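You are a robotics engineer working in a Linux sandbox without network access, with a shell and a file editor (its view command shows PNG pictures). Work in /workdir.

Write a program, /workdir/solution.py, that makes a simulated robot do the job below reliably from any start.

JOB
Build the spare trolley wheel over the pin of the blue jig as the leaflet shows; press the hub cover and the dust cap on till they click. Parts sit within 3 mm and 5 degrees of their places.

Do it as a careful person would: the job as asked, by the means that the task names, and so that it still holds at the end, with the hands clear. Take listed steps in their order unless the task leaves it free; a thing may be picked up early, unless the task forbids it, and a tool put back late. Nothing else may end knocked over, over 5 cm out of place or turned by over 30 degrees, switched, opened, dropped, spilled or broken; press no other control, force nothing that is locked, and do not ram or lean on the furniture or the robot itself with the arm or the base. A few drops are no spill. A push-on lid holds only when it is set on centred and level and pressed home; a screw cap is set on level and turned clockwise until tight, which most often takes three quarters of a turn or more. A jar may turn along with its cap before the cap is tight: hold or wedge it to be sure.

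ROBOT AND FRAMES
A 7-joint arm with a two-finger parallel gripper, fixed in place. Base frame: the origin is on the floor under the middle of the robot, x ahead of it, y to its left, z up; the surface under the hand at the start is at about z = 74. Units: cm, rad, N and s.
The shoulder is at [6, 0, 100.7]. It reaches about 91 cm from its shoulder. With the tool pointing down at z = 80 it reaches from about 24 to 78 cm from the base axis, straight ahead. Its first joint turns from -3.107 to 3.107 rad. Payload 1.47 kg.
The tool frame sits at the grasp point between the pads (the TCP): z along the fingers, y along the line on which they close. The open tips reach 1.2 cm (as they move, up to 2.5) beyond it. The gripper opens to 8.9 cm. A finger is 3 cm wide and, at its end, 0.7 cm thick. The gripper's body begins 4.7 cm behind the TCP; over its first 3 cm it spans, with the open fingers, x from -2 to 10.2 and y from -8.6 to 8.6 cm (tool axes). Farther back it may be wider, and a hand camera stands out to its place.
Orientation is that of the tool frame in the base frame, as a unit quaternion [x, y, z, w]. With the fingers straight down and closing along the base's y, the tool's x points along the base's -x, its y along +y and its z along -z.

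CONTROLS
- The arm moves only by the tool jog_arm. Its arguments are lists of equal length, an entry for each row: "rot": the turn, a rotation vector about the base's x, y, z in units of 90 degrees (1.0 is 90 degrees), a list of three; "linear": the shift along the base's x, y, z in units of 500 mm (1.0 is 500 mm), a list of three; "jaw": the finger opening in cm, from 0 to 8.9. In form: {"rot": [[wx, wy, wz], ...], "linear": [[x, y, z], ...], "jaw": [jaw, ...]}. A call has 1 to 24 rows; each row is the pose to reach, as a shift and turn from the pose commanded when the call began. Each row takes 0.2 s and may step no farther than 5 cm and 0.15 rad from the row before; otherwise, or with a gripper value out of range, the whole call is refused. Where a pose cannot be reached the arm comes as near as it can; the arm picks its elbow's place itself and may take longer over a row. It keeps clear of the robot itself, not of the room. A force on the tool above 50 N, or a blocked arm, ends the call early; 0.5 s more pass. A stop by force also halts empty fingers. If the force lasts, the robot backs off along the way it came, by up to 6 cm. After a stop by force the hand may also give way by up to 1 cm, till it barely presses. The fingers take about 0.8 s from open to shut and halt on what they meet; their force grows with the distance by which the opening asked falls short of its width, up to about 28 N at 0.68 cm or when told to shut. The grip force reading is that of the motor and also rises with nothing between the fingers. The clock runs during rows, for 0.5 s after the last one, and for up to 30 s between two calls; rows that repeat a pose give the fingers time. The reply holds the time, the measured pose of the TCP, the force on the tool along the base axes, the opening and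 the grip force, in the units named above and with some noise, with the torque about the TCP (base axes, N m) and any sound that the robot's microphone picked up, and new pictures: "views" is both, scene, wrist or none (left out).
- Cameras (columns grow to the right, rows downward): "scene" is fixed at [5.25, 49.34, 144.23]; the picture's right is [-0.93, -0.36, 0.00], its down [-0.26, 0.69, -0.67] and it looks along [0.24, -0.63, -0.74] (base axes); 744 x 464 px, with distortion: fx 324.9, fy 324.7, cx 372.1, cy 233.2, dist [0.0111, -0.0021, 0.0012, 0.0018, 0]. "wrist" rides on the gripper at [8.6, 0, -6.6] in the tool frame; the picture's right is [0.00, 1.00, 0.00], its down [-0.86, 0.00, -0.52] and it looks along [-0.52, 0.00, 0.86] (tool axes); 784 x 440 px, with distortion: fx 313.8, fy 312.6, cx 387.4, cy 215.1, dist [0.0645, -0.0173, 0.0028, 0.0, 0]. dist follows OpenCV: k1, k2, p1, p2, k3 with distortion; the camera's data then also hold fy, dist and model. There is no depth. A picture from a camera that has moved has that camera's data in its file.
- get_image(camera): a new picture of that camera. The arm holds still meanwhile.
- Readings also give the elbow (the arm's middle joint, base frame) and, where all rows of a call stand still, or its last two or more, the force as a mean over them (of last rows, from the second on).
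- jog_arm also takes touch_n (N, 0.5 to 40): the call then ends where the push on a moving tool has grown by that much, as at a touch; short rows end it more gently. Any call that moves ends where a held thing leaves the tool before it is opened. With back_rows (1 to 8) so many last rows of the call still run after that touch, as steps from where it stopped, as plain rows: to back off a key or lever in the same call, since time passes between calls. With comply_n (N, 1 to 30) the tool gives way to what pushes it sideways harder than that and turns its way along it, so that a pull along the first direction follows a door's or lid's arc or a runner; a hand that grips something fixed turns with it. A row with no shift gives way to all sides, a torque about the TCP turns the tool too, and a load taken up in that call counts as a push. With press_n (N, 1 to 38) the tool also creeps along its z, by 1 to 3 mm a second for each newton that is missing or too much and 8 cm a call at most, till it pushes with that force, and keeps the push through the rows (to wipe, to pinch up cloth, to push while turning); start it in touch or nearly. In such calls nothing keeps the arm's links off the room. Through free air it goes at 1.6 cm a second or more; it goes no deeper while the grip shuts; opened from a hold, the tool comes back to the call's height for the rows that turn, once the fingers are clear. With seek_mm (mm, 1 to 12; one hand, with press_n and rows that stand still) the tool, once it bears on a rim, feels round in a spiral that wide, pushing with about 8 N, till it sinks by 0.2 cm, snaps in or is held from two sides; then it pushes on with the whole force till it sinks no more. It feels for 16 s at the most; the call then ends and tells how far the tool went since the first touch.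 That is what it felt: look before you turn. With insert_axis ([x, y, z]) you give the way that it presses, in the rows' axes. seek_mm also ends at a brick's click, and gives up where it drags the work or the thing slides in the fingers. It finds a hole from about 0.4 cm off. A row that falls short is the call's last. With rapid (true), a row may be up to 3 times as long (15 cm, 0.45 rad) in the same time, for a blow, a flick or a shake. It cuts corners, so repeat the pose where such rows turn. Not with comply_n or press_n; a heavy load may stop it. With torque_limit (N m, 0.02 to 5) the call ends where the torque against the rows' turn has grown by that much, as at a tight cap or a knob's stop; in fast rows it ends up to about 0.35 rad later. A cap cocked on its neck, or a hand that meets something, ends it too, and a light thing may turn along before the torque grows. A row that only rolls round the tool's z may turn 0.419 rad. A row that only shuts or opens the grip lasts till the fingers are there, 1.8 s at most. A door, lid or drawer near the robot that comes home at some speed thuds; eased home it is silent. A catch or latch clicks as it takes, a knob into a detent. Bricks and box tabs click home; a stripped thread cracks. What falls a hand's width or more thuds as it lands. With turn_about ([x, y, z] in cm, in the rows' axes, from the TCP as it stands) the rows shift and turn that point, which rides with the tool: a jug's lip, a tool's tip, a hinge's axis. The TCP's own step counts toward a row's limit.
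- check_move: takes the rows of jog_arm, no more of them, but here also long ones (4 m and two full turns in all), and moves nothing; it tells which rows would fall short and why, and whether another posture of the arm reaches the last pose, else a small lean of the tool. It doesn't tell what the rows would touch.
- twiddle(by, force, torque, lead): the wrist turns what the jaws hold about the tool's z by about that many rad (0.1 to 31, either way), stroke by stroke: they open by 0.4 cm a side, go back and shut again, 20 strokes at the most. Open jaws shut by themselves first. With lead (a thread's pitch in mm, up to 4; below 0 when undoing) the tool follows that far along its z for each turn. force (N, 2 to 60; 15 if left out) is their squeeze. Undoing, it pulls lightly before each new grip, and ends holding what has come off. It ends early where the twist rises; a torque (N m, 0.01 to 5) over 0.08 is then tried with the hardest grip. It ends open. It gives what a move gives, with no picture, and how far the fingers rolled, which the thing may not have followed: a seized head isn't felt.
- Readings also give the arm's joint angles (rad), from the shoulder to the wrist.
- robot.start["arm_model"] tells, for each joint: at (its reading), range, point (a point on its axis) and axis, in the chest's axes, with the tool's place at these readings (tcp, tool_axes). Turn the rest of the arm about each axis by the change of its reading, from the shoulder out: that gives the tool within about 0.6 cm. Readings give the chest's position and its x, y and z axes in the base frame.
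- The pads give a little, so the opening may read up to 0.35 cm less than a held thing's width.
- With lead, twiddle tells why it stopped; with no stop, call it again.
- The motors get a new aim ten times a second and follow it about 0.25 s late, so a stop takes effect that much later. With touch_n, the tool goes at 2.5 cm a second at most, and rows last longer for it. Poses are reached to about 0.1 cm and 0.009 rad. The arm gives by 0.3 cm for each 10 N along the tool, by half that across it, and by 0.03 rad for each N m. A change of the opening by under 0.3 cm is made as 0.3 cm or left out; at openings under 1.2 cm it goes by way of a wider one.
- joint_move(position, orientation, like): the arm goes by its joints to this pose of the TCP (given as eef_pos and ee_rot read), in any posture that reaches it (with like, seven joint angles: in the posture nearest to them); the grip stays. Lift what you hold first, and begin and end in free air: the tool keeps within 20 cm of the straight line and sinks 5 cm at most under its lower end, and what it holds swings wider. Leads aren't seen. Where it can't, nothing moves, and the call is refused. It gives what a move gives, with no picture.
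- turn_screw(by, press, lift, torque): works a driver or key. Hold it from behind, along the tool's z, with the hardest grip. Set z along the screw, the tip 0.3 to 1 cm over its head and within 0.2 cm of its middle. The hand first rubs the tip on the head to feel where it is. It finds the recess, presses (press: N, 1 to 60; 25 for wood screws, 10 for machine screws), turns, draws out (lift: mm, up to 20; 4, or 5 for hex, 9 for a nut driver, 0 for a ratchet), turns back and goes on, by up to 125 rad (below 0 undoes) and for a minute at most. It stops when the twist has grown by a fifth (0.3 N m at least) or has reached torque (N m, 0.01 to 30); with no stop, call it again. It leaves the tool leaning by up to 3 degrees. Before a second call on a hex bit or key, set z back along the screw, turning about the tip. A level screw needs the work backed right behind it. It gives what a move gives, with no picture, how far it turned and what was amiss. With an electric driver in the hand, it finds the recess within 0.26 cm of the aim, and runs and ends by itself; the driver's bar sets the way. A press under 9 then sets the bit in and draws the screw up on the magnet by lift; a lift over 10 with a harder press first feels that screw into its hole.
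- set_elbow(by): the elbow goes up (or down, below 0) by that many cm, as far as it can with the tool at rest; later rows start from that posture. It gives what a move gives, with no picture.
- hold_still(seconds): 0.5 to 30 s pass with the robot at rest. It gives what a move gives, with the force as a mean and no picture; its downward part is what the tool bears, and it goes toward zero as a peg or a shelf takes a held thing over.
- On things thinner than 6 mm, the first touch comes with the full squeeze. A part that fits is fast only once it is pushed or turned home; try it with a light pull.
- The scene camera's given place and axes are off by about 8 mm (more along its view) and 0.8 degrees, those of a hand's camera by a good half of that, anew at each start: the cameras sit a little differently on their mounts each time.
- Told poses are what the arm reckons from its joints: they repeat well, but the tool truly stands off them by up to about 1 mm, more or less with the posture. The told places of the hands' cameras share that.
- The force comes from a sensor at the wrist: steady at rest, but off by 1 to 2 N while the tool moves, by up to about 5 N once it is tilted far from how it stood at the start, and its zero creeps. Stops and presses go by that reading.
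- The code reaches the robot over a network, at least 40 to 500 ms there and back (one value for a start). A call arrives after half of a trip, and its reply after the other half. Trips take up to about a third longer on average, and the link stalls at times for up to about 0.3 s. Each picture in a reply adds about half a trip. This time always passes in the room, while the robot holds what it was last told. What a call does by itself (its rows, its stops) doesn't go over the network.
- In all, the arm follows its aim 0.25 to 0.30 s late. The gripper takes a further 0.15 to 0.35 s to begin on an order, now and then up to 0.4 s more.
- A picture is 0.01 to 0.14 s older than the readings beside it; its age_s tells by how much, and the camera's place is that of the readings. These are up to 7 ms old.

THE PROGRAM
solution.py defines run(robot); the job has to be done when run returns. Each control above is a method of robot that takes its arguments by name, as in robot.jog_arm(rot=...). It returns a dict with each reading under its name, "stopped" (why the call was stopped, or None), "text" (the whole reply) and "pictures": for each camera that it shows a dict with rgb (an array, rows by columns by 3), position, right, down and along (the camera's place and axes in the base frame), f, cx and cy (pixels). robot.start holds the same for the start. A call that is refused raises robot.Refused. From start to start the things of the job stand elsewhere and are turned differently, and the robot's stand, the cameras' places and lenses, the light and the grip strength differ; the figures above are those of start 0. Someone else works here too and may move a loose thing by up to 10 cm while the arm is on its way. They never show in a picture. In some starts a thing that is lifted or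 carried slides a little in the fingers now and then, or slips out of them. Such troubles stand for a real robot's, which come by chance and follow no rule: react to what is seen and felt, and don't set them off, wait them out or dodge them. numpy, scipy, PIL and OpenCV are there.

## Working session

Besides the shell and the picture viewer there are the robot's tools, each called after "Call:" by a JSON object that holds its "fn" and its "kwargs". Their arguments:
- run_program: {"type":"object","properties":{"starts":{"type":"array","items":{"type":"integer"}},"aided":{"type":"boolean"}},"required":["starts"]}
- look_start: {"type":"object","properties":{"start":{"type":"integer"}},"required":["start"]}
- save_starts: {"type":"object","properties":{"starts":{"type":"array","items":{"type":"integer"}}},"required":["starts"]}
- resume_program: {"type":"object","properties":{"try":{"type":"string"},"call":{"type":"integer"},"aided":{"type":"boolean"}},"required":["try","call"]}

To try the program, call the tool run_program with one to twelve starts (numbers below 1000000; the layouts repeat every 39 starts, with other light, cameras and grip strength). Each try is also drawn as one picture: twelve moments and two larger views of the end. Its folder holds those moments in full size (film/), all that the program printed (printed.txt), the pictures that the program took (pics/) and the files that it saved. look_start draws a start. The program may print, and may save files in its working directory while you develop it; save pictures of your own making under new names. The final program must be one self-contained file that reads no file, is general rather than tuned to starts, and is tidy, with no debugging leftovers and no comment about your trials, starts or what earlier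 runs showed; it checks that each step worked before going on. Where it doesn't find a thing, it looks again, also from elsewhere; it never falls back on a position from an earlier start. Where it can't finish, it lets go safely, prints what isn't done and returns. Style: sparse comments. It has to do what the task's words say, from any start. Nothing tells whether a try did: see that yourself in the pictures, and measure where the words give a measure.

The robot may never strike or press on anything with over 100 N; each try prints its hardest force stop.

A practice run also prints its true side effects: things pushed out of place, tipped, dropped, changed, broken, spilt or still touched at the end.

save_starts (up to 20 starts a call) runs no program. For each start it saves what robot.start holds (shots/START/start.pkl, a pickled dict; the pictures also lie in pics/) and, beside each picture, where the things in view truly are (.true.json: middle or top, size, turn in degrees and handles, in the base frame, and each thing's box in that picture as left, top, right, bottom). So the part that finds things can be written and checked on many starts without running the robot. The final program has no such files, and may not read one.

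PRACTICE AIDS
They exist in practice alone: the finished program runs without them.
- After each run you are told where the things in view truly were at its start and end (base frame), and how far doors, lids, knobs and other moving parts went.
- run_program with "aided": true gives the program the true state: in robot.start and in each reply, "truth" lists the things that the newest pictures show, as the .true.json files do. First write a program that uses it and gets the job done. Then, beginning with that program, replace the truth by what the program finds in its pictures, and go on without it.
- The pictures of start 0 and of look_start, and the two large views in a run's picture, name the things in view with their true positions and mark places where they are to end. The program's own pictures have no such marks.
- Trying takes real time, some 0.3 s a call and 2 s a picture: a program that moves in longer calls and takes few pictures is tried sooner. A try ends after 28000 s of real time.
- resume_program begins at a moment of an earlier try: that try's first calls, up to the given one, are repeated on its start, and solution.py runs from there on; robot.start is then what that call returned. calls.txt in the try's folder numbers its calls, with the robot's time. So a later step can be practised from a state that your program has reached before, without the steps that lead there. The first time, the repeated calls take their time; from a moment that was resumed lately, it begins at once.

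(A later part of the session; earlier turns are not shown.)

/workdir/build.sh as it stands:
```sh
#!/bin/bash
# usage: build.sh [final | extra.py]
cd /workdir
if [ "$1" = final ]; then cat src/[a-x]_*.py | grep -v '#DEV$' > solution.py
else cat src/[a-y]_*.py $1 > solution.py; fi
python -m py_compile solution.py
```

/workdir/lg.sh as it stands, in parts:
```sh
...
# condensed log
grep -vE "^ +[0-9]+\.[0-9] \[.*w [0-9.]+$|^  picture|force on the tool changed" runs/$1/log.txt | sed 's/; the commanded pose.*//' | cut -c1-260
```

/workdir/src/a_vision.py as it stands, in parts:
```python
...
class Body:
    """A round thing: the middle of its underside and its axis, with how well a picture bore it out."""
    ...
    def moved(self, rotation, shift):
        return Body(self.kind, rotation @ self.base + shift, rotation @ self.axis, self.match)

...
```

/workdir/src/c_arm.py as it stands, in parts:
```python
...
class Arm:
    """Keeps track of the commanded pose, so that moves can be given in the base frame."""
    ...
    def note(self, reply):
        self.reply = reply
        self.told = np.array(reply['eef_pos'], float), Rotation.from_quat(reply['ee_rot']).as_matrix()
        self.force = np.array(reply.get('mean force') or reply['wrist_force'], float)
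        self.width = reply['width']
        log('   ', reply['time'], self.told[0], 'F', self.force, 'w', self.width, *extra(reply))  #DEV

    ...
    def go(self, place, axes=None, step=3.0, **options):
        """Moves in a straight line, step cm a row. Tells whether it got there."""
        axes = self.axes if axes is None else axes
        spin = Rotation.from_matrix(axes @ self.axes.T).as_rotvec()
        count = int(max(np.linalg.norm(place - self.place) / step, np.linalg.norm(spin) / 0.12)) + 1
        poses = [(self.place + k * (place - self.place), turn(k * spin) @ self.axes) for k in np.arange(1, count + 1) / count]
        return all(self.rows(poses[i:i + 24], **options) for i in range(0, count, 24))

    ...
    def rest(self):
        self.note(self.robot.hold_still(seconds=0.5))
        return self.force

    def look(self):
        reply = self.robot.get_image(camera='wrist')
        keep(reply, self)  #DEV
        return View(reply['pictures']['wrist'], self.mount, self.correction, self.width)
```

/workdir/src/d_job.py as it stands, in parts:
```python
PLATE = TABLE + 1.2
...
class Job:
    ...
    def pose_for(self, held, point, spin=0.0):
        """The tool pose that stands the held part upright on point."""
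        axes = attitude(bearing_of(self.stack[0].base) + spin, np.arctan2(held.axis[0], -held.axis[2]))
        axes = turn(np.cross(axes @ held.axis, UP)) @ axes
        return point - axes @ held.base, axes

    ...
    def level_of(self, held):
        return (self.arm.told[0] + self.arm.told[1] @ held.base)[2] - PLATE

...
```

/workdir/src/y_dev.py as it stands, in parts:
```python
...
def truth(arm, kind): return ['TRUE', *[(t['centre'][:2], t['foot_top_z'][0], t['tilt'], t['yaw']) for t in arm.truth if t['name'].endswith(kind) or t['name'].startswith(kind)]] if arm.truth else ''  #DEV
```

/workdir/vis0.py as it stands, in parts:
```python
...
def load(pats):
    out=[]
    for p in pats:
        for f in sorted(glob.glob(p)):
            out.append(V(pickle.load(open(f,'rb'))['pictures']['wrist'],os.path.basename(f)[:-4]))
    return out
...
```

View /workdir/runs/013_start0/film.png

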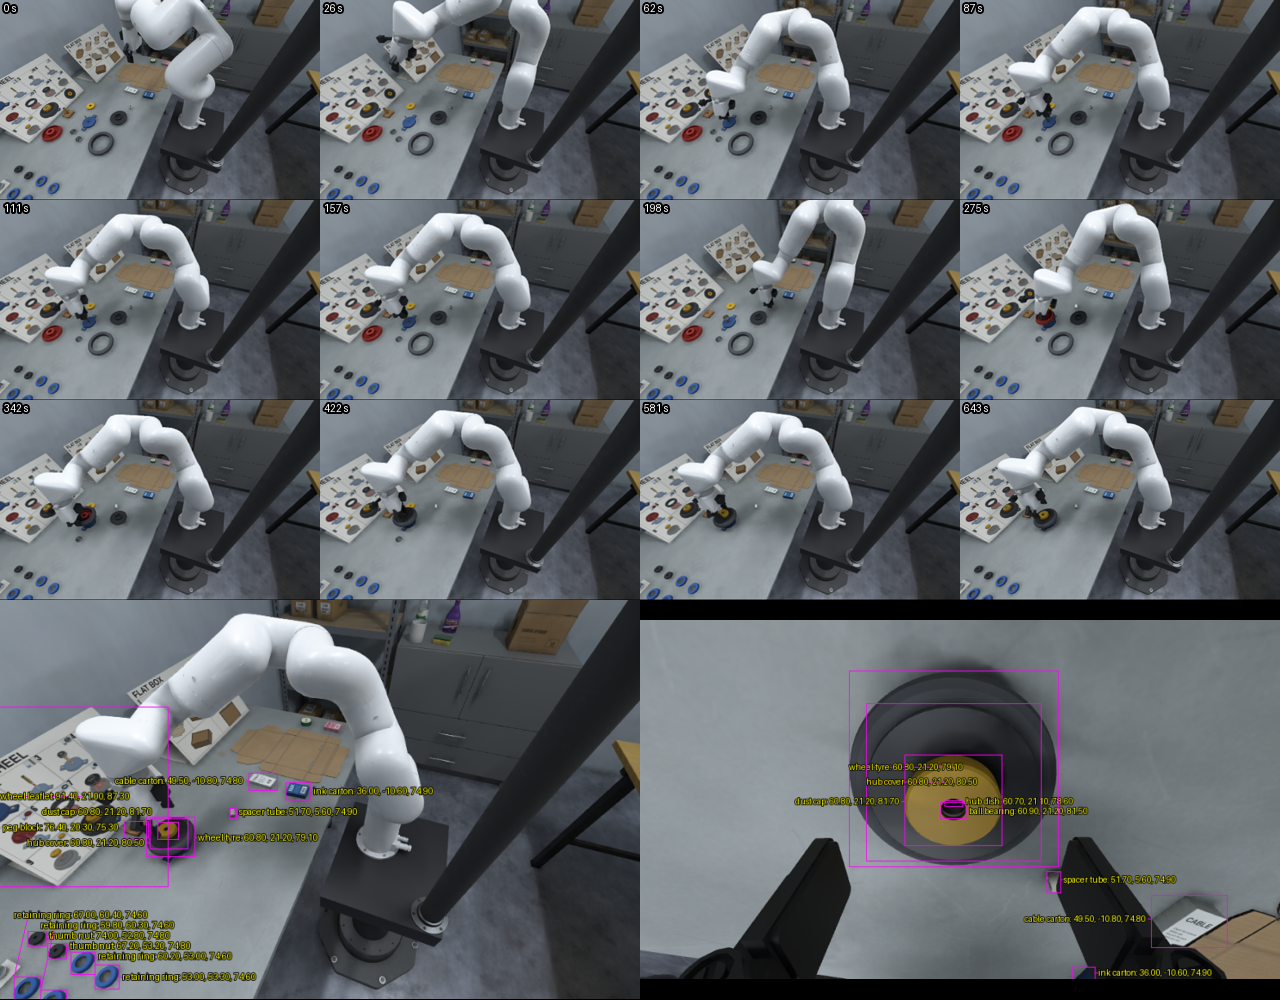

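```bash
cd /workdir && awk '/STEP bearing 0/{n++} n==1' runs/013_start0/log.txt | sed 's/; the commanded pose.*//; s/the force on the tool changed by as much as was asked/T/' | sed -n '22,110p' | cut -c1-150; grep -n "" runs/013_start0/calls.txt | sed -n '48,72p' | cut -c1-150
```

```text
      ['TRUE', ([58.7, 31.6], 74.0, 0, -143.0), ([58.0, 20.1], 82.2, 0, -167.0)]
      jig [60.58 21.04 74.  ] ax [-0. -0.] m 0.57
      sleeve [60.6  21.08 75.26] ax [-0.9 -0.3] m 0.64
    88.4 [60.6  21.1  85.06] F [ 0.   0.1 -0.3] w 3.16
    89.6 [60.58 21.05 84.21] F [ 0.1  0.  -0.5] w 3.16
    93.8 [60.58 21.03 82.96] F [-0.3  0.  -0.5] w 3.16 stopped in row 18: T
    95.0 [60.59 21.03 82.98] F [-0.25 -0.06 -0.57] w 3.16
peck 0.0 level 4.99 [-0.25 -0.06 -0.57]
    96.1 [60.53 21.13 83.3 ] F [-0.3 -0.2 -0.4] w 3.16
    97.1 [60.54 21.14 83.31] F [ 0.1  0.  -0.4] w 3.16
    99.2 [60.57 21.09 83.  ] F [-0.1 -1.   0.2] w 3.16 stopped in row 7: T
    100.4 [60.58 21.11 83.02] F [-0.13 -0.81  0.13] w 3.16
peck 5.0 level 5.03 [-0.13 -0.81  0.13]
    101.5 [60.55 21.13 83.29] F [ 0.1 -0.2 -0.9] w 3.16
    102.4 [60.59 21.09 83.31] F [ 0.1  0.1 -0.8] w 3.16
    104.7 [60.57 21.08 82.96] F [ 0.1 -0.2 -0.2] w 3.16 stopped in row 8: T
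    105.9 [60.57 21.11 83.01] F [ 0.04 -0.44  0.06] w 3.16
peck 10.0 level 4.99 [ 0.04 -0.44  0.06]
    107.0 [60.62 21.21 83.23] F [ 0.   0.3 -0.4] w 3.16
    107.9 [60.63 21.23 83.26] F [ 0.1  0.1 -0.5] w 3.16
    110.1 [60.6  21.09 82.97] F [ 0.1 -0.7 -0.1] w 3.16 stopped in row 7: T
    111.3 [60.58 21.13 83.01] F [ 0.13 -1.18  0.16] w 3.16
peck 14.999999999999998 level 5.0 [ 0.13 -1.18  0.16]
    112.4 [60.56 21.14 83.3 ] F [ 0.   0.3 -0.3] w 3.16
    113.8 [60.55 21.2  83.27] F [ 0.1  0.2 -0.9] w 3.16
    115.7 [60.6  21.09 82.97] F [ 0.1 -1.  -0.2] w 3.16 stopped in row 6: T
    116.9 [60.58 21.14 83.02] F [ 0.19 -1.49  0.24] w 3.16
peck -5.0 level 5.0 [ 0.19 -1.49  0.24]
    118.1 [60.53 21.16 83.33] F [-0.2  0.1 -0.4] w 3.16
    119.0 [60.53 21.17 83.31] F [-0.1  0.2 -0.3] w 3.16
    121.1 [60.58 21.11 82.99] F [ 0.4 -1.5  0.6] w 3.16 stopped in row 7: T
    122.3 [60.58 21.11 82.99] F [ 0.39 -2.12  0.22] w 3.16
peck -10.0 level 5.02 [ 0.39 -2.12  0.22]
    123.4 [60.53 21.2  83.31] F [ 0.2 -0.2 -0.6] w 3.16
    124.3 [60.54 21.18 83.28] F [ 0.2 -0.2 -0.5] w 3.16
    126.2 [60.59 21.18 83.11] F [ 0.1 -0.3  0.4] w 3.16 stopped in row 6: T
    127.4 [60.59 21.18 83.11] F [ 0.06 -0.23  0.14] w 3.16
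peck -14.999999999999998 level 5.14 [ 0.06 -0.23  0.14]
    128.6 [60.6  21.08 83.43] F [ 0.2  0.  -0.8] w 3.16
    129.5 [60.61 21.1  83.12] F [ 0.2  0.  -0.7] w 3.16
    130.8 [60.62 21.1  83.12] F [ 0.15  0.   -0.31] w 4.36
    131.9 [60.52 21.05 86.03] F [0.1 0.  0.2] w 4.36
    133.8 [60.59 21.02 87.03] F [0.2 0.2 0.1] w 8.88
  picture 15
inspect bearing [60.59 21.01 80.02] ax [4.3 4. ] m 0.83 level 4.82 ['TRUE', ([58.7, 31.6], 74.0, 0, -143.0), ([60.6, 21.0], 79.8, 6, 176.0)]
    136.2 [60.59 21.02 87.02] F [0.28 0.23 0.18] w 1.76
    137.1 [60.57 21.03 84.6 ] F [ 0.  -0.2  0.5] w 1.76
    138.3 [60.55 21.01 84.56] F [-0.11 -0.42  0.22] w 1.76
    140.5 [60.55 20.99 83.54] F [ 0.1  0.1 -0.1] w 1.76 stopped in row 8: T
    141.7 [60.56 20.99 83.57] F [0.1  0.08 0.  ] w 1.76
    143.0 [60.57 21.   83.5 ] F [-0.4 -0.3  2.3] w 1.76
    144.2 [60.57 21.   83.49] F [-0.24 -0.22  2.47] w 1.76
    145.5 [60.6  21.02 83.46] F [-1.6 -0.7  5.6] w 1.76
    146.7 [60.6  21.02 83.46] F [-1.68 -0.78  5.67] w 1.76
    148.1 [60.59 21.02 83.44] F [-1.4 -0.7  7.8] w 1.76
    149.3 [60.59 21.02 83.43] F [-1.29 -0.66  7.69] w 1.76
    150.6 [60.61 21.03 83.41] F [-2.3 -0.9  9.3] w 1.76
    151.8 [60.61 21.03 83.41] F [-2.17 -0.88  9.4 ] w 1.76
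    153.1 [60.62 21.03 83.39] F [-4.  -1.6 12.9] w 1.76
    154.3 [60.62 21.03 83.38] F [-3.78 -1.54 12.7 ] w 1.76
    155.6 [60.62 21.04 83.36] F [-3.9 -1.6 15.4] w 1.76
    156.8 [60.61 21.01 83.34] F [-3.82 -1.57 15.14] w 1.76
    158.2 [60.61 21.01 83.33] F [-5.6 -2.1 18.5] w 1.76
    159.3 [60.62 21.01 83.31] F [-5.44 -2.19 18.31] w 1.76
    160.7 [60.61 21.04 83.25] F [-4.4 -2.  18.5] w 1.76
    161.9 [60.61 21.04 83.25] F [-4.4  -1.95 18.55] w 1.76
    163.2 [60.63 21.04 83.21] F [-5.8 -2.7 21. ] w 1.76
    164.4 [60.63 21.04 83.2 ] F [-5.42 -2.48 20.73] w 1.76
    165.7 [60.63 21.04 83.19] F [-5.2 -2.5 23.3] w 1.8
    167.0 [60.63 21.04 83.19] F [-5.23 -2.41 23.2 ] w 1.8
    168.3 [60.63 21.05 83.18] F [-7.  -3.1 26.4] w 1.8
    169.4 [60.63 21.05 83.17] F [-6.87 -3.07 26.29] w 1.8
    170.8 [60.62 21.04 83.11] F [-5.8 -2.7 27.8] w 1.8
    172.0 [60.61 21.04 83.09] F [-5.59 -2.62 27.68] w 1.8
    173.3 [60.59 21.05 82.87] F [-5.2 -2.8 27.5] w 1.8
    174.4 [60.59 21.05 82.86] F [-5.37 -2.78 27.53] w 1.8
    175.8 [60.57 21.02 82.75] F [-4.1 -2.2 27. ] w 1.8
    176.9 [60.57 21.02 82.73] F [-3.99 -2.12 26.89] w 1.8
    178.2 [60.59 21.02 82.56] F [-4.2 -2.1 27.2] w 1.8
    179.4 [60.59 21.02 82.56] F [-4.03 -2.05 27.18] w 1.8
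    180.8 [60.59 21.02 82.35] F [-2.3 -1.3 27. ] w 1.8
    183.1 [60.62 21.01 85.57] F [0.1 0.2 0. ] w 1.76
    184.7 [60.6  21.02 87.07] F [-0.3  0.1  0.2] w 8.88
  picture 16
inspect bearing [60.59 21.02 78.85] ax [-0.9 -0.6] m 0.86 level 3.65 ['TRUE', ([58.7, 31.6], 74.0, 0, -143.0), ([60.5, 21.0], 78.8, 1, 176.0)]
STEP spacer 0
    187.8 [42.35  3.14 87.12] F [-0.1 -0.1 -0.2] w 8.88
  picture 17
close ['spacer [42.46  3.18 74.  ] ax [0. 0.] m 0.57', 'spacer [ 47.08 -10.4   74.  ] ax [0. 0.] m 0.33', 'spacer [49.74 -9.   74.  ] ax [0. 0.] m 0.1
48:48 78.9 s jog_arm
49:49 80.8 s jog_arm
50:50 82.9 s jog_arm
51:51 84.2 s jog_arm
52:52 85.5 s jog_arm
53:53 87.1 s jog_arm
54:54 87.2 s get_image
55:55 88.4 s jog_arm
56:56 89.6 s jog_arm
57:57 93.8 s jog_arm
58:58 95.0 s hold_still
59:59 96.1 s jog_arm
60:60 97.1 s jog_arm
61:61 99.2 s jog_arm
62:62 100.4 s hold_still
63:63 101.5 s jog_arm
64:64 102.4 s jog_arm
65:65 104.7 s jog_arm
66:66 105.9 s hold_still
67:67 107.0 s jog_arm
68:68 107.9 s jog_arm
69:69 110.1 s jog_arm
70:70 111.3 s hold_still
71:71 112.4 s jog_arm
72:72 113.8 s jog_arm
```

```bash
cd /workdir && cat > tr.py <<'E'
import pickle,glob,sys
run,names=sys.argv[1],sys.argv[2:]
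for f in sorted(glob.glob(f'runs/{run}/v*.pkl')):
    d=pickle.load(open(f,'rb'))
    print(f[-7:-4],d['state']['time'],[(t['name'][-6:],t['centre'],t['tilt'],t['yaw']) for t in d.get('truth',[]) if any(n in t['name'] for n in names)])
E
python tr.py 013_start0 spacer bearing | sed -n '14,45p' | cut -c1-220; sed -n 1,200p runs/013_start0/printed.txt | head
```

```text
013 77.7 [('earing', [58.7, 31.6, 74.5], 0, -143.0), ('r tube', [42.4, 3.2, 75.3], 0, 119.0), ('earing', [64.7, 29.1, 74.5], 0, -161.0)]
014 87.1 [('earing', [58.7, 31.6, 74.5], 0, -143.0), ('r tube', [42.4, 3.2, 75.3], 0, 119.0), ('earing', [58.0, 20.1, 82.7], 0, -167.0)]
015 133.8 [('earing', [58.7, 31.6, 74.5], 0, -143.0), ('r tube', [42.4, 3.2, 75.3], 0, 119.0), ('earing', [60.6, 21.0, 80.5], 6, 176.0)]
016 184.7 [('earing', [58.7, 31.6, 74.5], 0, -143.0), ('r tube', [42.4, 3.2, 75.3], 0, 119.0), ('earing', [60.5, 21.0, 79.3], 1, 176.0)]
017 187.8 [('earing', [58.7, 31.6, 74.5], 0, -143.0), ('r tube', [42.4, 3.2, 75.3], 0, 119.0), ('earing', [60.5, 21.0, 79.3], 1, 176.0)]
018 191.4 [('earing', [58.7, 31.6, 74.5], 0, -143.0), ('r tube', [42.4, 3.2, 75.3], 0, 119.0), ('earing', [60.5, 21.0, 79.3], 1, 176.0)]
019 202.1 [('earing', [58.7, 31.6, 74.5], 0, -143.0), ('r tube', [58.8, 20.4, 83.6], 0, 135.0), ('earing', [60.5, 21.0, 79.3], 1, 176.0)]
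020 249.3 [('earing', [58.7, 31.6, 74.5], 0, -143.0), ('r tube', [60.5, 21.0, 80.9], 1, 120.0), ('earing', [60.5, 21.0, 79.1], 1, 171.0)]
021 252.0 [('earing', [58.7, 31.6, 74.5], 0, -143.0), ('r tube', [60.5, 21.0, 80.9], 1, 120.0), ('earing', [60.5, 21.0, 79.1], 1, 171.0)]
022 255.2 [('earing', [58.7, 31.6, 74.5], 0, -143.0), ('r tube', [60.5, 21.0, 80.9], 1, 120.0), ('earing', [60.5, 21.0, 79.1], 1, 171.0)]
023 266.3 [('earing', [58.7, 31.6, 74.5], 0, -143.0), ('r tube', [52.5, 6.2, 74.9], 90, -143.0), ('earing', [60.6, 21.1, 79.1], 1, 172.0)]
024 318.8 [('earing', [58.7, 31.6, 74.5], 0, -143.0), ('r tube', [51.7, 5.6, 74.9], 90, -143.0), ('earing', [60.5, 21.1, 79.0], 1, 173.0)]
025 321.9 [('earing', [58.7, 31.6, 74.5], 0, -143.0), ('r tube', [51.7, 5.6, 74.9], 90, -143.0), ('earing', [60.5, 21.1, 79.0], 1, 173.0)]
026 325.9 [('earing', [58.7, 31.6, 74.5], 0, -143.0), ('r tube', [51.7, 5.6, 74.9], 90, -143.0), ('earing', [60.5, 21.1, 79.0], 1, 173.0)]
027 335.0 [('earing', [58.7, 31.6, 74.5], 0, -143.0), ('r tube', [51.7, 5.6, 74.9], 90, -143.0), ('earing', [60.5, 21.1, 79.0], 1, 173.0)]
028 382.4 [('earing', [58.7, 31.6, 74.5], 0, -143.0), ('r tube', [51.7, 5.6, 74.9], 90, -143.0), ('earing', [60.5, 21.1, 79.0], 0, 174.0)]
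029 384.9 [('earing', [58.7, 31.6, 74.5], 0, -143.0), ('r tube', [51.7, 5.6, 74.9], 90, -143.0), ('earing', [60.5, 21.1, 79.0], 0, 174.0)]
030 388.3 [('earing', [58.7, 31.6, 74.5], 0, -143.0), ('r tube', [51.7, 5.6, 74.9], 90, -143.0), ('earing', [60.5, 21.1, 79.0], 0, 174.0)]
031 397.9 [('earing', [58.7, 31.6, 74.5], 0, -143.0), ('r tube', [51.7, 5.6, 74.9], 90, -143.0), ('earing', [60.5, 21.1, 79.0], 0, 174.0)]
032 443.6 [('earing', [58.7, 31.6, 74.5], 0, -143.0), ('r tube', [51.7, 5.6, 74.9], 90, -143.0), ('earing', [60.5, 21.1, 78.9], 0, 174.0)]
033 468.3 [('earing', [58.7, 31.6, 74.5], 0, -143.0), ('r tube', [51.7, 5.6, 74.9], 90, -143.0), ('earing', [60.6, 21.1, 78.7], 1, 173.0)]
034 472.4 [('earing', [58.7, 31.6, 74.5], 0, -143.0), ('r tube', [51.7, 5.6, 74.9], 90, -143.0), ('earing', [60.6, 21.1, 78.7], 1, 173.0)]
035 476.6 [('earing', [58.7, 31.6, 74.5], 0, -143.0), ('r tube', [51.7, 5.6, 74.9], 90, -143.0), ('earing', [60.6, 21.1, 78.7], 1, 173.0)]
036 486.9 [('earing', [58.1, 20.1, 83.1], 19, 154.0), ('r tube', [51.7, 5.6, 74.9], 90, -143.0), ('earing', [60.5, 21.0, 78.7], 8, -175.0)]
037 531.0 [('earing', [61.0, 21.1, 82.2], 1, 141.0), ('r tube', [51.7, 5.6, 74.9], 90, -143.0), ('earing', [60.5, 21.0, 78.5], 6, -175.0)]
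038 534.5 [('earing', [61.0, 21.1, 82.2], 1, 141.0), ('r tube', [51.7, 5.6, 74.9], 90, -143.0), ('earing', [60.5, 21.0, 78.5], 6, -175.0)]
039 538.8 [('earing', [61.0, 21.1, 82.2], 1, 141.0), ('r tube', [51.7, 5.6, 74.9], 90, -143.0), ('earing', [60.5, 21.0, 78.5], 6, -175.0)]
040 549.2 [('earing', [60.9, 21.4, 82.1], 11, 59.0), ('r tube', [51.7, 5.6, 74.9], 90, -143.0), ('earing', [60.5, 21.0, 78.4], 8, 118.0)]
041 592.7 [('earing', [61.0, 21.2, 82.0], 10, 55.0), ('r tube', [51.7, 5.6, 74.9], 90, -143.0), ('earing', [60.5, 21.0, 78.4], 7, 112.0)]
042 643.0 [('earing', [60.9, 21.2, 81.5], 2, 56.0), ('r tube', [51.7, 5.6, 74.9], 90, -143.0), ('earing', [60.5, 21.0, 77.7], 3, 114.0)]
```

```bash
cd /workdir && cat > x2.py <<'E'

def revive(robot, pic, jaw):
    d = pickle.load(open(pic, 'rb'))
    arm = Arm.__new__(Arm); arm.robot = robot; arm.jaw = jaw; arm.mount = d['mount']; arm.correction = d['cal']
    arm.note(robot.hold_still(seconds=.5)); arm.place, arm.axes = arm.told
    job = Job.__new__(Job); job.arm = arm; job.loose = []; job.stack = []
    return job
def exact(arm, place, axes, n=4):
    aim = place.copy()
    for i in range(n):
        arm.go(aim, axes, step=.5); e = place - arm.told[0]
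        if np.linalg.norm(e[:2]) < .025: break
        aim = aim + e * .7
    return aim - place
def run(robot):
    job = revive(robot, '/workdir/runs/013_start0/v014.pkl', 0); arm = job.arm
    job.stack = [Body('jig', [60.57, 21.03, 74]), Body('sleeve', [60.57, 21.03, 75.2])]
    v = arm.look(); held = Body('bearing', [58.1, 20.08, 82.3]).moved(v.tool_axes.T, -v.tool_axes.T @ v.tool)
    pin = np.array([60.57, 21.03])
    at = lambda level, spin: job.pose_for(held, np.r_[pin, PLATE + level], spin)
    arm.go(*at(6.6, 0))
    for deg in range(-14, 18, 2):
        spin = np.radians(deg)
        arm.go(*at(5.3, spin), step=.5); zero = arm.rest(); row = []
        for level in np.arange(5.1, 4.5, -.06):
            p, a = at(level, spin); arm.go(p, a); f = arm.rest() - zero
            e = arm.told[0] - p
            row.append(f'{job.level_of(held):.2f}/{f[2]:.1f}({e[0]*10:.1f},{e[1]*10:.1f}|{f[0]:.0f},{f[1]:.0f})')
            if f[2] > 3.2: break
        arm.go(*at(5.4, spin), step=.2); arm.look()
        print(deg, *row, truth(arm, 'sleeve')[1:], truth(arm, 'bearing')[-1][2:], sep=' ')
E
./build.sh x2.py
```

```text
(no output)
```

Call:
{"fn": "resume_program", "kwargs": {"try": "runs/013_start0", "call": 53, "aided": true}}

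```text
start 0: the program ran to its end; ended at 319 s after 227 calls; force stops 0; side effects: wheel bearing1 is still touched; picture: runs/014_start0/film.png
truly, at the start (base frame, cm): axle sleeve middle [76.4, 20.3, 77.7], turned -87.0 degrees; ball bearing middle [58.7, 31.6, 74.5], turned -143.0 degrees; spacer tube middle [42.4, 3.2, 75.3], turned 119.0 degrees; hub dish middle [74.7, 33.7, 75.5], turned -94.0 degrees; wheel tyre middle [45.8, 29.7, 75.2], turned 98.0 degrees; ball bearing middle [64.7, 29.1, 74.5], turned -161.0 degrees; hub cover middle [45.6, 12.8, 75.3], turned -167.0 degrees; dust cap middle [67.5, 10.7, 74.6], turned 67.0 degrees; ink carton middle [36.0, -10.6, 74.9], turned -86.0 degrees; cable carton middle [49.5, -10.8, 74.8], turned -93.0 degrees; flat brown box left side middle [42.8, -18.8, 74.1], turned to 0.0 degrees (shut 90.0, open 0.0); flat brown box left front ear middle [33.6, -18.8, 74.1], turned to -0.0 degrees (shut 90.0, open 0.0); flat brown box left back ear middle [52.0, -18.8, 74.1], turned to 0.0 degrees (shut 90.0, open 0.0); flat brown box middle [42.8, -31.0, 74.1], turned -90.0 degrees; flat brown box left lid wing middle [61.0, -19.9, 74.1], turned to 0.0 degrees (shut 90.0, open 0.0); flat brown box front wall middle [33.7, -31.0, 74.1], turned to -0.0 degrees (shut 90.0, open 0.0)
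truly, at the end (base frame, cm): axle sleeve middle [60.5, 21.0, 78.1], turned -64.0 degrees; ball bearing middle [58.7, 31.6, 74.5], turned -143.0 degrees; spacer tube middle [42.4, 3.2, 75.3], turned 119.0 degrees; hub dish middle [74.7, 33.7, 75.5], turned -94.0 degrees; wheel tyre middle [45.8, 29.7, 75.2], turned 98.0 degrees; ball bearing middle [60.5, 21.1, 81.0], turned -154.0 degrees; hub cover middle [45.6, 12.8, 75.3], turned -167.0 degrees; dust cap middle [67.5, 10.7, 74.6], turned 67.0 degrees; peg block middle [76.4, 20.3, 75.3], turned -87.0 degrees; wheel leaflet middle [91.4, 21.0, 87.3], turned -90.0 degrees; retaining ring middle [60.2, 53.0, 74.6], turned 90.0 degrees; thumb nut middle [67.2, 53.2, 74.8], turned 90.0 degrees; retaining ring middle [53.0, 53.3, 74.6], turned 90.0 degrees; cable carton middle [49.5, -10.8, 74.8], turned -93.0 degrees; thumb nut middle [74.0, 52.8, 74.8], turned 90.0 degrees; retaining ring middle [59.8, 60.3, 74.6], turned 90.0 degrees
truly, parts that move: flat brown box left side turns from 90 (shut) to 0 (open) degrees: 0 at the start, 0 to 0 on the way, 0 at the end; flat brown box left front ear turns from 90 (shut) to 0 (open) degrees: -0 at the start, -0 to -0 on the way, -0 at the end; flat brown box left back ear turns from 90 (shut) to 0 (open) degrees: 0 at the start, 0 to 0 on the way, 0 at the end; flat brown box left lid wing turns from 90 (shut) to 0 (open) degrees: 0 at the start, 0 to 0 on the way, 0 at the end; flat brown box front wall turns from 90 (shut) to 0 (open) degrees: -0 at the start, -0 to -0 on the way, -0 at the end
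) 5.00/2.2(0.1,-0.4|0,0) 5.00/2.6(-0.0,-0.4|0,0) 5.00/4.5(0.1,-0.3|-1,-0) [([60.5, 21.0], 75.2, 0, -85.0)] (1, -179.0)
-10 5.14/0.2(-0.0,-0.3|0,-0) 5.01/0.2(-0.1,-0.5|-0,0) 5.01/0.2(-0.2,-0.5|-0,0) 5.00/2.8(-0.2,-0.5|-0,-0) 5.00/4.4(-0.0,-0.4|-1,-0) [([60.5, 21.0], 75.5, 1, -85.0)] (1, -177.0)
-8 5.07/-0.2(0.6,-0.3|-0,0) 5.07/-0.2(0.6,-0.3|-0,0) 5.03/2.0(0.5,-0.4|-0,0) 5.02/3.0(0.6,-0.4|-0,0) 5.02/4.6(0.7,-0.3|-1,-0) [([60.5, 21.0], 75.5, 1, -85.0)] (1, -175.0)
-6 5.09/-0.1(0.2,-0.5|-0,-0) 5.02/1.0(0.2,-0.6|-0,-0) 5.02/1.2(0.2,-0.6|-0,-0) 5.02/3.1(0.3,-0.6|-1,-1) 5.02/4.6(0.5,-0.5|-1,-1) [([60.5, 21.0], 75.5, 0, -83.0)] (0, -173.0)
-4 5.09/0.3(0.3,-0.6|-0,-0) 5.02/1.3(0.1,-0.9|-0,-0) 5.02/1.3(0.1,-0.9|-0,-0) 5.02/3.2(0.2,-0.9|-0,-0) [([60.5, 21.0], 75.5, 1, -81.0)] (1, -171.0)
-2 5.09/-0.1(0.5,-0.4|-0,0) 5.00/1.1(0.5,-0.4|-0,0) 5.00/1.3(0.5,-0.4|-0,0) 5.00/3.0(0.5,-0.4|-1,0) 5.00/4.7(0.5,-0.4|-2,-0) [([60.5, 21.0], 75.5, 1, -80.0)] (0, -169.0)
0 5.10/0.0(0.4,-0.5|-0,-0) 5.02/1.2(0.2,-0.6|-0,-0) 5.02/1.3(0.2,-0.6|-0,-0) 5.02/3.3(0.3,-0.6|-1,-0) [([60.5, 21.0], 75.5, 1, -77.0)] (0, -167.0)
2 5.08/0.3(0.6,-0.4|0,-0) 5.03/0.9(0.4,-0.4|0,-0) 5.03/0.9(0.4,-0.4|0,-0) 5.03/3.5(0.4,-0.4|-0,-0) [([60.5, 21.0], 75.5, 1, -76.0)] (0, -166.0)
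4 5.09/0.0(0.3,-0.5|-0,-0) 5.02/0.7(0.5,-0.6|-0,-1) 5.02/0.6(0.5,-0.6|-0,-1) 5.02/3.2(0.5,-0.6|-0,-1) 5.02/4.9(0.6,-0.5|-1,-1) [([60.5, 21.0], 75.5, 1, -74.0)] (0, -164.0)
6 5.08/-0.1(0.4,-0.7|0,0) 5.00/0.3(0.5,-0.5|0,0) 4.99/0.3(0.5,-0.5|0,0) 4.99/2.9(0.6,-0.6|0,-0) 4.99/4.7(0.6,-0.5|-1,-0) [([60.5, 21.0], 75.5, 1, -72.0)] (0, -162.0)
8 5.07/-0.3(0.1,-0.6|0,0) 5.02/0.5(0.5,-0.4|1,-0) 5.02/0.4(0.5,-0.4|1,-0) 5.02/2.9(0.5,-0.4|0,-0) 5.02/4.7(0.6,-0.4|-1,-1) [([60.5, 21.0], 75.5, 1, -70.0)] (0, -160.0)
10 5.05/0.1(0.2,-0.5|0,0) 5.05/0.1(0.2,-0.5|0,0) 5.00/1.7(0.3,-0.5|1,0) 5.00/3.0(0.3,-0.5|0,0) 5.00/4.6(0.6,-0.5|-0,-0) [([60.5, 21.0], 75.5, 0, -68.0)] (0, -158.0)
12 5.08/0.2(0.3,-0.7|0,-0) 5.00/0.9(0.5,-0.6|0,0) 5.00/1.1(0.4,-0.6|0,-0) 5.00/3.1(0.5,-0.6|-0,-0) 5.00/3.2(0.5,-0.6|-0,-0) 5.00/4.7(0.7,-0.6|-1,-0) [([60.5, 21.0], 75.6, 1, -66.0)] (0, -156.0)
14 5.08/-0.0(0.7,-0.1|0,0) 5.01/0.0(0.7,-0.2|0,0) 4.99/2.3(0.9,-0.2|0,-0) 4.99/2.7(0.8,-0.2|1,-0) 4.99/3.2(0.8,-0.1|0,-0) 4.99/4.8(0.9,-0.1|-0,-1) [([60.5, 21.0], 75.5, 1, -65.0)] (0, -155.0)
16 5.04/0.2(0.3,-0.1|0,-0) 5.03/0.2(0.3,-0.1|0,-0) 4.99/1.7(0.4,-0.1|0,-1) 4.99/2.9(0.5,-0.1|-0,-1) 4.99/2.9(0.5,-0.0|0,-1) 4.99/4.6(0.6,-0.1|-1,-1) [([60.5, 21.0], 75.5, 1, -64.0)] (0, -154.0)
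```

```bash
cd /workdir && python tr.py 013_start0 sleeve | sed -n '13,20p' | cut -c1-200; head -c 900 runs/014_start0/printed.txt; for r in 007 008 009; do echo; echo == $r; wc runs/${r}_start0/printed.txt; cut -c1-200 runs/${r}_start0/printed.txt | head -48; done
```

```text
012 73.2 [('sleeve', [60.5, 21.1, 77.7], 0, -84.0)]
013 77.7 [('sleeve', [60.5, 21.1, 77.7], 0, -84.0)]
014 87.1 [('sleeve', [60.5, 21.1, 77.7], 0, -84.0)]
015 133.8 [('sleeve', [60.5, 21.0, 77.7], 0, -86.0)]
016 184.7 [('sleeve', [60.5, 21.0, 77.7], 0, -86.0)]
017 187.8 [('sleeve', [60.5, 21.0, 77.7], 0, -86.0)]
018 191.4 [('sleeve', [60.5, 21.0, 77.7], 0, -86.0)]
019 202.1 [('sleeve', [60.5, 21.0, 77.7], 0, -86.0)]
-14 5.07/0.1(0.1,-0.3|-0,-0) 5.07/0.1(0.1,-0.3|-0,-0) 5.02/1.9(0.2,-0.4|-0,-1) 5.01/3.1(0.3,-0.5|-1,-1) 5.01/4.8(0.3,-0.5|-1,-1) [([60.5, 21.1], 75.2, 0, -84.0)] (0, 180.0)
-12 5.03/-0.2(-0.0,-0.4|-0,0) 5.02/-0.1(-0.0,-0.4|-0,0) 5.00/2.2(0.1,-0.4|0,0) 5.00/2.6(-0.0,-0.4|0,0) 5.00/4.5(0.1,-0.3|-1,-0) [([60.5, 21.0], 75.2, 0, -85.0)] (1, -179.0)
-10 5.14/0.2(-0.0,-0.3|0,-0) 5.01/0.2(-0.1,-0.5|-0,0) 5.01/0.2(-0.2,-0.5|-0,0) 5.00/2.8(-0.2,-0.5|-0,-0) 5.00/4.4(-0.0,-0.4|-1,-0) [([60.5, 21.0], 75.5, 1, -85.0)] (1, -177.0)
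-8 5.07/-0.2(0.6,-0.3|-0,0) 5.07/-0.2(0.6,-0.3|-0,0) 5.03/2.0(0.5,-0.4|-0,0) 5.02/3.0(0.6,-0.4|-0,0) 5.02/4.6(0.7,-0.3|-1,-0) [([60.5, 21.0], 75.5, 1, -85.0)] (1, -175.0)
-6 5.09/-0.1(0.2,-0.5|-0,-0) 5.02/1.0(0.2,-0.6|-0,-0) 5.02/1.2(0.2,-0.6|-0,-0) 5.02/3.1(0.3,-0.6|-1,-1) 5.02/4.6(0.5,-0.5|-1,-1) [([60.5, 21.0], 75.5, 0, -83.0)] (0, -173.0)
-4 5.09/0.3(0.3,-0.6|-0,-0) 5.02/
== 007
  63 1100 7368 runs/007_start0/printed.txt
time: 48.0
eef_pos: [60.54, 21.05, 84.1]
ee_rot: [0.983, 0.185, -0.001, -0.002]
wrist_force: [-0.2, -0.2, -0.5]
wrist_torque: [0.02, -0.02, 0.0]
width: 3.16
grip_force: 28.1
joint angles: [0.517, 0.524, -0.176, 1.709, 0.115, 0.922, -0.077]
elbow: [23.1, 8.71, 123.49]
joints allow a turn about the tool's z of: [3.665, -3.665]
chest position: [-0.0, -0.0, 100.71]
chest axes: [[1.0, 0.0, 0.0], [0.0, 1.0, 0.0], [0.0, 0.0, 1.0]]
 eef_pos: [60.56, 21.07, 83.31] | wrist_force: [-0.1, 0.0, -0.6] | wrist_torque: [0.0, -0.02, 0.01] | width: 3.16 | grip_force: 27.8
 eef_pos: [60.54, 21.03, 83.21] | wrist_force: [-0.1, 0.2, -0.4] | wrist_torque: [-0.03, -0.01, 0.01] | width: 3.16 | grip_force: 27.4
 eef_pos: [60.53, 21.05, 82.98] | wrist_force: [0.0, -0.1, -0.8] | wrist_torque: [0.02, 0.0, 0.01] | width: 3.16 | grip_force: 27.8
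 eef_pos: [60.55, 21.05, 82.86] | wrist_force: [0.2, -0.1, -0.6] | wrist_torque: [0.01, 0.03, 0.0] | width: 3.16 | grip_force: 28.0
 eef_pos: [60.54, 21.06, 82.78] | wrist_force: [0.2, -0.4, -0.2] | wrist_torque: [0.05, 0.01, 0.01] | width: 3.16 | grip_force: 27.4
 eef_pos: [60.55, 21.06, 82.78] | wrist_force: [-1.2, -0.9, 3.3] | wrist_torque: [0.03, 0.08, 0.0] | width: 3.16 | grip_force: 28.1
 eef_pos: [60.55, 21.06, 82.78] | wrist_force: [-2.3, -1.4, 5.3] | wrist_torque: [0.04, 0.09, 0.0] | width: 3.16 | grip_force: 27.4
 eef_pos: [60.59, 21.06, 82.76] | wrist_force: [-3.2, -1.8, 7.6] | wrist_torque: [0.02, 0.12, 0.0] | width: 3.16 | grip_force: 28.0
 eef_pos: [60.61, 21.04, 82.69] | wrist_force: [-2.3, -1.4, 8.6] | wrist_torque: [0.0, 0.07, 0.0] | width: 3.16 | grip_force: 27.7
 eef_pos: [60.62, 21.06, 82.62] | wrist_force: [-2.9, -2.4, 9.3] | wrist_torque: [-0.04, 0.07, 0.02] | width: 3.16 | grip_force: 28.2
 eef_pos: [60.62, 21.05, 82.58] | wrist_force: [-4.1, -2.8, 11.5] | wrist_torque: [-0.01, 0.11, -0.01] | width: 3.16 | grip_force: 28.1
 eef_pos: [60.62, 21.05, 82.57] | wrist_force: [-5.4, -3.3, 13.9] | wrist_torque: [-0.07, 0.14, 0.01] | width: 3.16 | grip_force: 28.0
 eef_pos: [60.65, 21.04, 82.53] | wrist_force: [-6.3, -3.5, 15.1] | wrist_torque: [-0.07, 0.13, -0.03] | width: 3.16 | grip_force: 27.8
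 eef_pos: [60.7, 21.08, 82.38] | wrist_force: [-5.6, -3.1, 15.5] | wrist_torque: [-0.1, 0.14, -0.04] | width: 3.16 | grip_force: 27.7
 eef_pos: [60.71, 21.09, 82.33] | wrist_force: [-5.3, -3.0, 16.2] | wrist_torque: [-0.07, 0.11, -0.04] | width: 3.16 | grip_force: 27.9
 eef_pos: [60.77, 21.13, 82.12] | wrist_force: [-2.8, -2.0, 14.1] | wrist_torque: [-0.08, 0.06, -0.06] | width: 3.12 | grip_force: 27.1
 eef_pos: [60.79, 21.12, 82.09] | wrist_force: [-6.1, -3.3, 18.0] | wrist_torque: [-0.09, 0.14, -0.05] | width: 3.12 | grip_force: 27.9
 eef_pos: [60.8, 21.11, 82.08] | wrist_force: [-4.7, -3.1, 18.7] | wrist_torque: [-0.04, 0.12, -0.02] | width: 3.12 | grip_force: 27.8
 eef_pos: [60.81, 21.1, 81.97] | wrist_force: [-5.1, -3.2, 20.1] | wrist_torque: [-0.06, 0.12, 0.01] | width: 3.12 | grip_force: 28.1
 eef_pos: [60.84, 21.11, 81.89] | wrist_force: [-6.3, -3.3, 21.2] | wrist_torque: [-0.09, 0.1, 0.0] | width: 3.12 | grip_force: 27.8
 eef_pos: [60.84, 21.11, 81.84] | wrist_force: [-6.9, -3.6, 21.9] | wrist_torque: [-0.1, 0.11, 0.01] | width: 3.08 | grip_force: 28.3
 eef_pos: [60.85, 21.12, 81.74] | wrist_force: [-7.0, -3.5, 23.0] | wrist_torque: [-0.1, 0.12, -0.02] | width: 3.08 | grip_force: 28.1
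 eef_pos: [60.95, 21.15, 81.24] | wrist_force: [-3.0, -2.2, 17.1] | wrist_torque: [-0.06, 0.06, 0.0] | width: 3.08 | grip_force: 28.1
 eef_pos: [60.95, 21.15, 81.24] | wrist_force: [-3.0, -2.4, 18.0] | wrist_torque: [-0.06, 0.11, -0.01] | width: 3.08 | grip_force: 27.6
 eef_pos: [60.95, 21.15, 81.23] | wrist_force: [-5.0, -3.2, 21.3] | wrist_torque: [-0.06, 0.16, 0.03] | width: 3.08 | grip_force: 27.7
 eef_pos: [60.95, 21.15, 81.22] | wrist_force: [-5.8, -3.5, 22.8] | wrist_torque: [-0.08, 0.17, 0.01] | width: 3.08 | grip_force: 27.7
 eef_pos: [60.98, 21.18, 81.09] | wrist_force: [-6.1, -3.6, 23.6] | wrist_torque: [-0.05, 0.1, 0.0] | width: 3.08 | grip_force: 27.7
 eef_pos: [61.01, 21.18, 80.97] | wrist_force: [-4.8, -3.2, 24.0] | wrist_torque: [-0.06, 0.1, 0.0] | width: 3.04 | grip_force: 27.9
 eef_pos: [61.03, 21.18, 80.88] | wrist_force: [-4.8, -3.1, 23.9] | wrist_torque: [-0.05, 0.08, 0.0] | width: 3.04 | grip_force: 27.8
 eef_pos: [61.03, 21.19, 80.71] | wrist_force: [-4.7, -2.7, 24.3] | wrist_torque: [-0.09, 0.07, 0.01] | width: 3.04 | grip_force: 27.4
 eef_pos: [61.08, 21.19, 80.6] | wrist_force: [-4.5, -2.5, 23.8] | wrist_torque: [-0.09, 0.05, 0.01] | width: 3.04 | grip_force: 28.2
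 eef_pos: [61.08, 21.23, 80.48] | wrist_force: [-3.1, -1.9, 24.1] | wrist_torque: [-0.13, 0.09, 0.01] | width: 3.04 | grip_force: 27.4
 eef_pos: [61.09, 21.2, 80.35] | wrist_force: [-2.9, -2.0, 24.4] | wrist_torque: [-0.08, 0.07, 0.0] | width: 3.04 | grip_force: 28.4
 eef_pos: [61.12, 21.21, 80.19] | wrist_force: [-3.1, -2.3, 24.2] | wrist_torque: [-0.07, 0.11, 0.02] | width: 3.04 | grip_force: 28.1
 eef_pos: [61.14, 21.24, 80.03] | wrist_force: [-2.7, -2.1, 23.7] | wrist_torque: [-0.07, 0.12, 0.02] | width: 3.04 | grip_force: 27.9
 eef_pos: [61.18, 21.24, 79.89] | wrist_force: [-2.7, -2.3, 24.3] | wrist_torque: [-0.07, 0.17, 0.01] | width: 3.04 | grip_force: 27.7

== 008
  53  709 4044 runs/008_start0/printed.txt
 [60.58, 21.08, 82.62] F [-0.4, -0.1, -0.4] T [-0.04, -0.01, 0.01] w 3.16
 [60.59, 21.06, 82.62] F [-1.4, -1.4, 3.1] T [-0.01, 0.02, -0.01] w 3.16
 [60.6, 21.05, 82.61] F [-2.2, -0.6, 5.6] T [-0.05, 0.04, -0.03] w 3.16
 [60.6, 21.04, 82.6] F [-1.6, -0.6, 5.5] T [-0.01, 0.07, -0.03] w 3.16
 [60.6, 21.06, 82.59] F [-1.5, -1.1, 5.1] T [0.01, 0.02, -0.02] w 3.16
 [60.6, 21.06, 82.58] F [-1.2, -0.6, 5.6] T [-0.02, 0.05, -0.02] w 3.16
 [60.58, 21.05, 82.57] F [-0.4, -0.2, 5.0] T [0.04, -0.03, -0.02] w 3.16
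 [60.57, 21.0, 82.56] F [0.4, 0.1, 4.2] T [-0.02, -0.05, -0.02] w 3.16
 [60.58, 21.0, 82.54] F [-0.3, -0.5, 6.1] T [0.01, -0.01, -0.02] w 3.16
 [60.56, 21.0, 82.53] F [-0.9, 0.0, 6.3] T [-0.05, 0.02, -0.02] w 3.16
 [60.56, 21.01, 82.53] F [-0.8, -0.3, 7.0] T [-0.01, 0.03, -0.03] w 3.16
 [60.56, 21.01, 82.53] F [-1.1, -0.6, 6.2] T [0.0, -0.05, -0.02] w 3.16
 [60.57, 21.0, 82.52] F [-0.9, -0.6, 6.6] T [0.0, -0.03, -0.01] w 3.16
 [60.56, 21.0, 82.52] F [-0.6, -0.3, 6.4] T [-0.05, 0.04, -0.01] w 3.16
 [60.55, 21.01, 82.52] F [-0.7, -0.2, 6.3] T [-0.03, 0.01, -0.02] w 3.16
 [60.56, 21.0, 82.52] F [-0.9, -0.3, 6.6] T [-0.01, 0.0, -0.01] w 3.16
 [60.56, 20.99, 82.52] F [-0.8, -0.5, 6.5] T [-0.02, 0.0, -0.03] w 3.16
 [60.56, 21.0, 82.52] F [-0.8, -0.4, 6.2] T [-0.02, 0.01, -0.02] w 3.16
 [60.54, 21.01, 82.52] F [-0.9, -0.1, 6.4] T [-0.01, -0.01, -0.02] w 3.16
 [60.52, 21.05, 82.52] F [0.4, 0.7, 5.6] T [-0.02, -0.04, -0.01] w 3.16
 [60.54, 21.05, 82.51] F [-0.3, -0.9, 6.5] T [0.02, -0.03, -0.01] w 3.16
 [60.54, 21.05, 82.51] F [-0.5, -0.5, 6.3] T [-0.01, 0.05, -0.02] w 3.16
 [60.54, 21.03, 82.51] F [-0.6, 0.1, 6.3] T [-0.03, 0.04, -0.03] w 3.16
 [60.51, 21.04, 82.51] F [0.9, 0.5, 5.9] T [-0.01, -0.04, 0.0] w 3.16
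 [60.53, 21.04, 82.51] F [-0.4, -0.6, 6.1] T [0.02, -0.04, -0.01] w 3.16
   TRUTH [('axle sleeve', [60.5, 21.1, 77.7], 0, [75.2, 80.3]), ('ball bearing', [60.5, 21.1, 80.4], 3, [79.8, 81.0]), ('ball bearing', [64.7, 29.1, 74.5], 0, [74.0, 75.0])]
[('axle sleeve', -19.0), ('ball bearing', -84.0), ('spacer tube', 119.0)]
 [60.53, 21.04, 82.51] F [-0.4, -0.5, 8.7] T [-0.02, 0.0, 0.0] w 3.16
 [60.53, 21.04, 82.51] F [-2.2, -1.3, 12.0] T [-0.02, 0.03, -0.03] w 3.16
 [60.53, 21.04, 82.5] F [-4.0, -1.9, 15.1] T [-0.04, 0.04, -0.01] w 3.16
 [60.55, 21.02, 82.44] F [-2.2, -1.3, 16.3] T [-0.01, 0.01, 0.0] w 3.16
 [60.58, 21.06, 82.28] F [-2.6, -1.3, 16.6] T [-0.04, 0.05, -0.02] w 3.16
 [60.58, 21.04, 82.2] F [-1.6, -0.7, 17.1] T [-0.04, 0.01, -0.05] w 3.16
 [60.57, 21.04, 82.14] F [-1.6, -0.7, 17.3] T [-0.06, 0.04, -0.06] w 3.16
 [60.57, 21.04, 81.74] F [0.6, -0.1, 13.7] T [-0.01, 0.07, -0.03] w 3.08
 [60.57, 21.04, 81.74] F [-1.1, -0.8, 16.5] T [-0.02, 0.06, -0.01] w 3.08
 [60.56, 21.04, 81.73] F [-1.1, 0.5, 19.0] T [-0.06, 0.05, -0.03] w 3.08
 [60.56, 21.04, 81.73] F [-1.5, -1.0, 20.6] T [-0.01, 0.07, 0.02] w 3.08
 [60.56, 21.04, 81.72] F [-1.6, -1.0, 20.5] T [-0.03, 0.05, 0.01] w 3.08
 [60.57, 21.04, 81.69] F [-2.5, -0.2, 21.6] T [-0.02, 0.08, -0.01] w 3.08
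 [60.56, 21.05, 81.69] F [0.6, -0.2, 19.6] T [-0.01, 0.05, 0.01] w 3.08
 [60.56, 21.05, 81.69] F [-0.4, -0.4, 21.2] T [-0.04, 0.05, -0.01] w 3.08
 [60.56, 21.05, 81.68] F [-0.4, -0.4, 21.2] T [-0.03, 0.03, -0.03] w 3.08
 [60.56, 21.05, 81.67] F [-0.7, 0.5, 21.2] T [-0.02, 0.04, -0.04] w 3.08
 [60.56, 21.05, 81.67] F [-0.7, 0.4, 21.2] T [0.0, 0.05, -0.01] w 3.08
 [60.57, 21.04, 81.55] F [-0.8, -0.7, 21.5] T [-0.01, 0.04, -0.01] w 3.08
 [60.57, 21.04, 81.55] F [-0.6, -0.7, 21.4] T [0.0, 0.05, 0.01] w 3.08
 [60.57, 21.04, 81.55] F [-0.6, -0.7, 21.4] T [-0.01, 0.02, -0.02] w 3.08

== 009
  16  289 2207 runs/009_start0/printed.txt
0 [(-82.0, 0), (-153.0, 0), (-90.0, 0)] [60.58, 21.06] [-0.5, -0.4, 4.0]  82.9/-0.4 82.79/-0.5 82.77/1.1 82.77/1.8 82.77/4.0
1 [(-83.0, 0), (-149.0, 0), (-90.0, 0)] [60.57, 21.04] [-1.4, -0.6, 4.3]  82.94/-0.4 82.8/-0.5 82.76/1.2 82.76/2.5 82.76/4.3
2 [(-82.0, 0), (-145.0, 0), (-90.0, 0)] [60.56, 21.05] [-0.3, 0.3, 2.6]  82.91/-0.5 82.8/-0.3 82.8/1.9 82.8/2.6
3 [(-82.0, 0), (-141.0, 0), (-90.0, 0)] [60.55, 21.07] [-0.7, -0.6, 3.9]  82.87/-0.5 82.77/-0.2 82.77/0.0 82.77/2.1 82.77/3.9
4 [(-82.0, 0), (-137.0, 0), (-90.0, 0)] [60.54, 21.06] [-0.7, -0.2, 3.4]  82.94/-0.6 82.79/-0.6 82.75/1.0 82.75/3.4
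5 [(-81.0, 0), (-133.0, 0), (-90.0, 0)] [60.57, 21.08] [-0.9, -0.7, 4.1]  82.87/-0.3 82.87/-0.4 82.76/0.5 82.76/2.4 82.76/4.1
6 [(-84.0, 0), (-128.0, 0), (-90.0, 0)] [60.51, 21.06] [0.0, 0.0, -0.3]  82.91/-0.8 82.81/0.2 82.69/-0.5 82.56/-0.3 82.56/-0.3 82.33/-0.4 82.09/-0.6 81.79/-0.3 81.45/-0.3
7 [(-81.0, 0), (-125.0, 0), (-90.0, 0)] [60.54, 21.04] [0.2, -0.1, -0.4]  82.91/-0.3 82.8/-0.3 82.66/-0.4 82.66/-0.4 82.53/-0.6 82.3/-0.8 82.11/-0.5 81.76/-0.6 81.52/-0.4
8 [(-81.0, 0), (-120.0, 0), (-90.0, 0)] [60.54, 21.06] [-0.8, -0.3, 3.9]  82.91/-0.5 82.79/-0.6 82.8/1.5 82.8/2.4 82.8/3.9
9 [(-87.0, 0), (-116.0, 0), (-90.0, 0)] [60.55, 21.07] [-0.8, -0.6, 3.9]  82.87/-0.4 82.79/-0.5 82.76/1.0 82.76/2.2 82.76/3.9
10 [(-88.0, 0), (-112.0, 0), (-90.0, 0)] [60.55, 21.06] [-0.5, -0.3, 3.6]  82.92/-0.3 82.77/-0.5 82.76/-0.5 82.76/1.9 82.76/3.6
11 [(-87.0, 0), (-108.0, 0), (-90.0, 0)] [60.56, 21.06] [-0.6, -0.6, 3.6]  82.96/-0.4 82.82/-0.5 82.75/0.2 82.75/2.1 82.75/3.6
12 [(-87.0, 0), (-104.0, 0), (-90.0, 0)] [60.57, 21.04] [0.2, 0.0, -0.6]  82.93/-0.4 82.79/-0.6 82.65/-0.3 82.64/-0.3 82.53/-0.4 82.3/-0.5 82.1/-0.4 81.78/-0.5 81.5/-0.6
13 [(-86.0, 0), (-100.0, 0), (-90.0, 0)] [60.55, 21.04] [0.1, 0.0, -0.4]  82.91/-0.4 82.78/-0.3 82.67/-0.3 82.67/-0.4 82.55/-0.6 82.33/-0.4 82.11/-0.5 81.8/-0.4 81.52/-0.4
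14 [(-102.0, 0), (-96.0, 0), (-90.0, 0)] [60.56, 21.06] [0.0, 0.0, 2.8]  82.89/-0.5 82.77/-0.1 82.75/1.4 82.75/2.8
15 [(-104.0, 0), (-92.0, 1), (-90.0, 0)] [60.54, 21.06] [0.0, -0.1, -0.3]  82.86/-0.4 82.79/-0.2 82.64/-0.5 82.64/-0.6 82.54/-0.6 82.29/-0.4 82.06/-0.7 81.81/-0.4 81.48/-0.3
```

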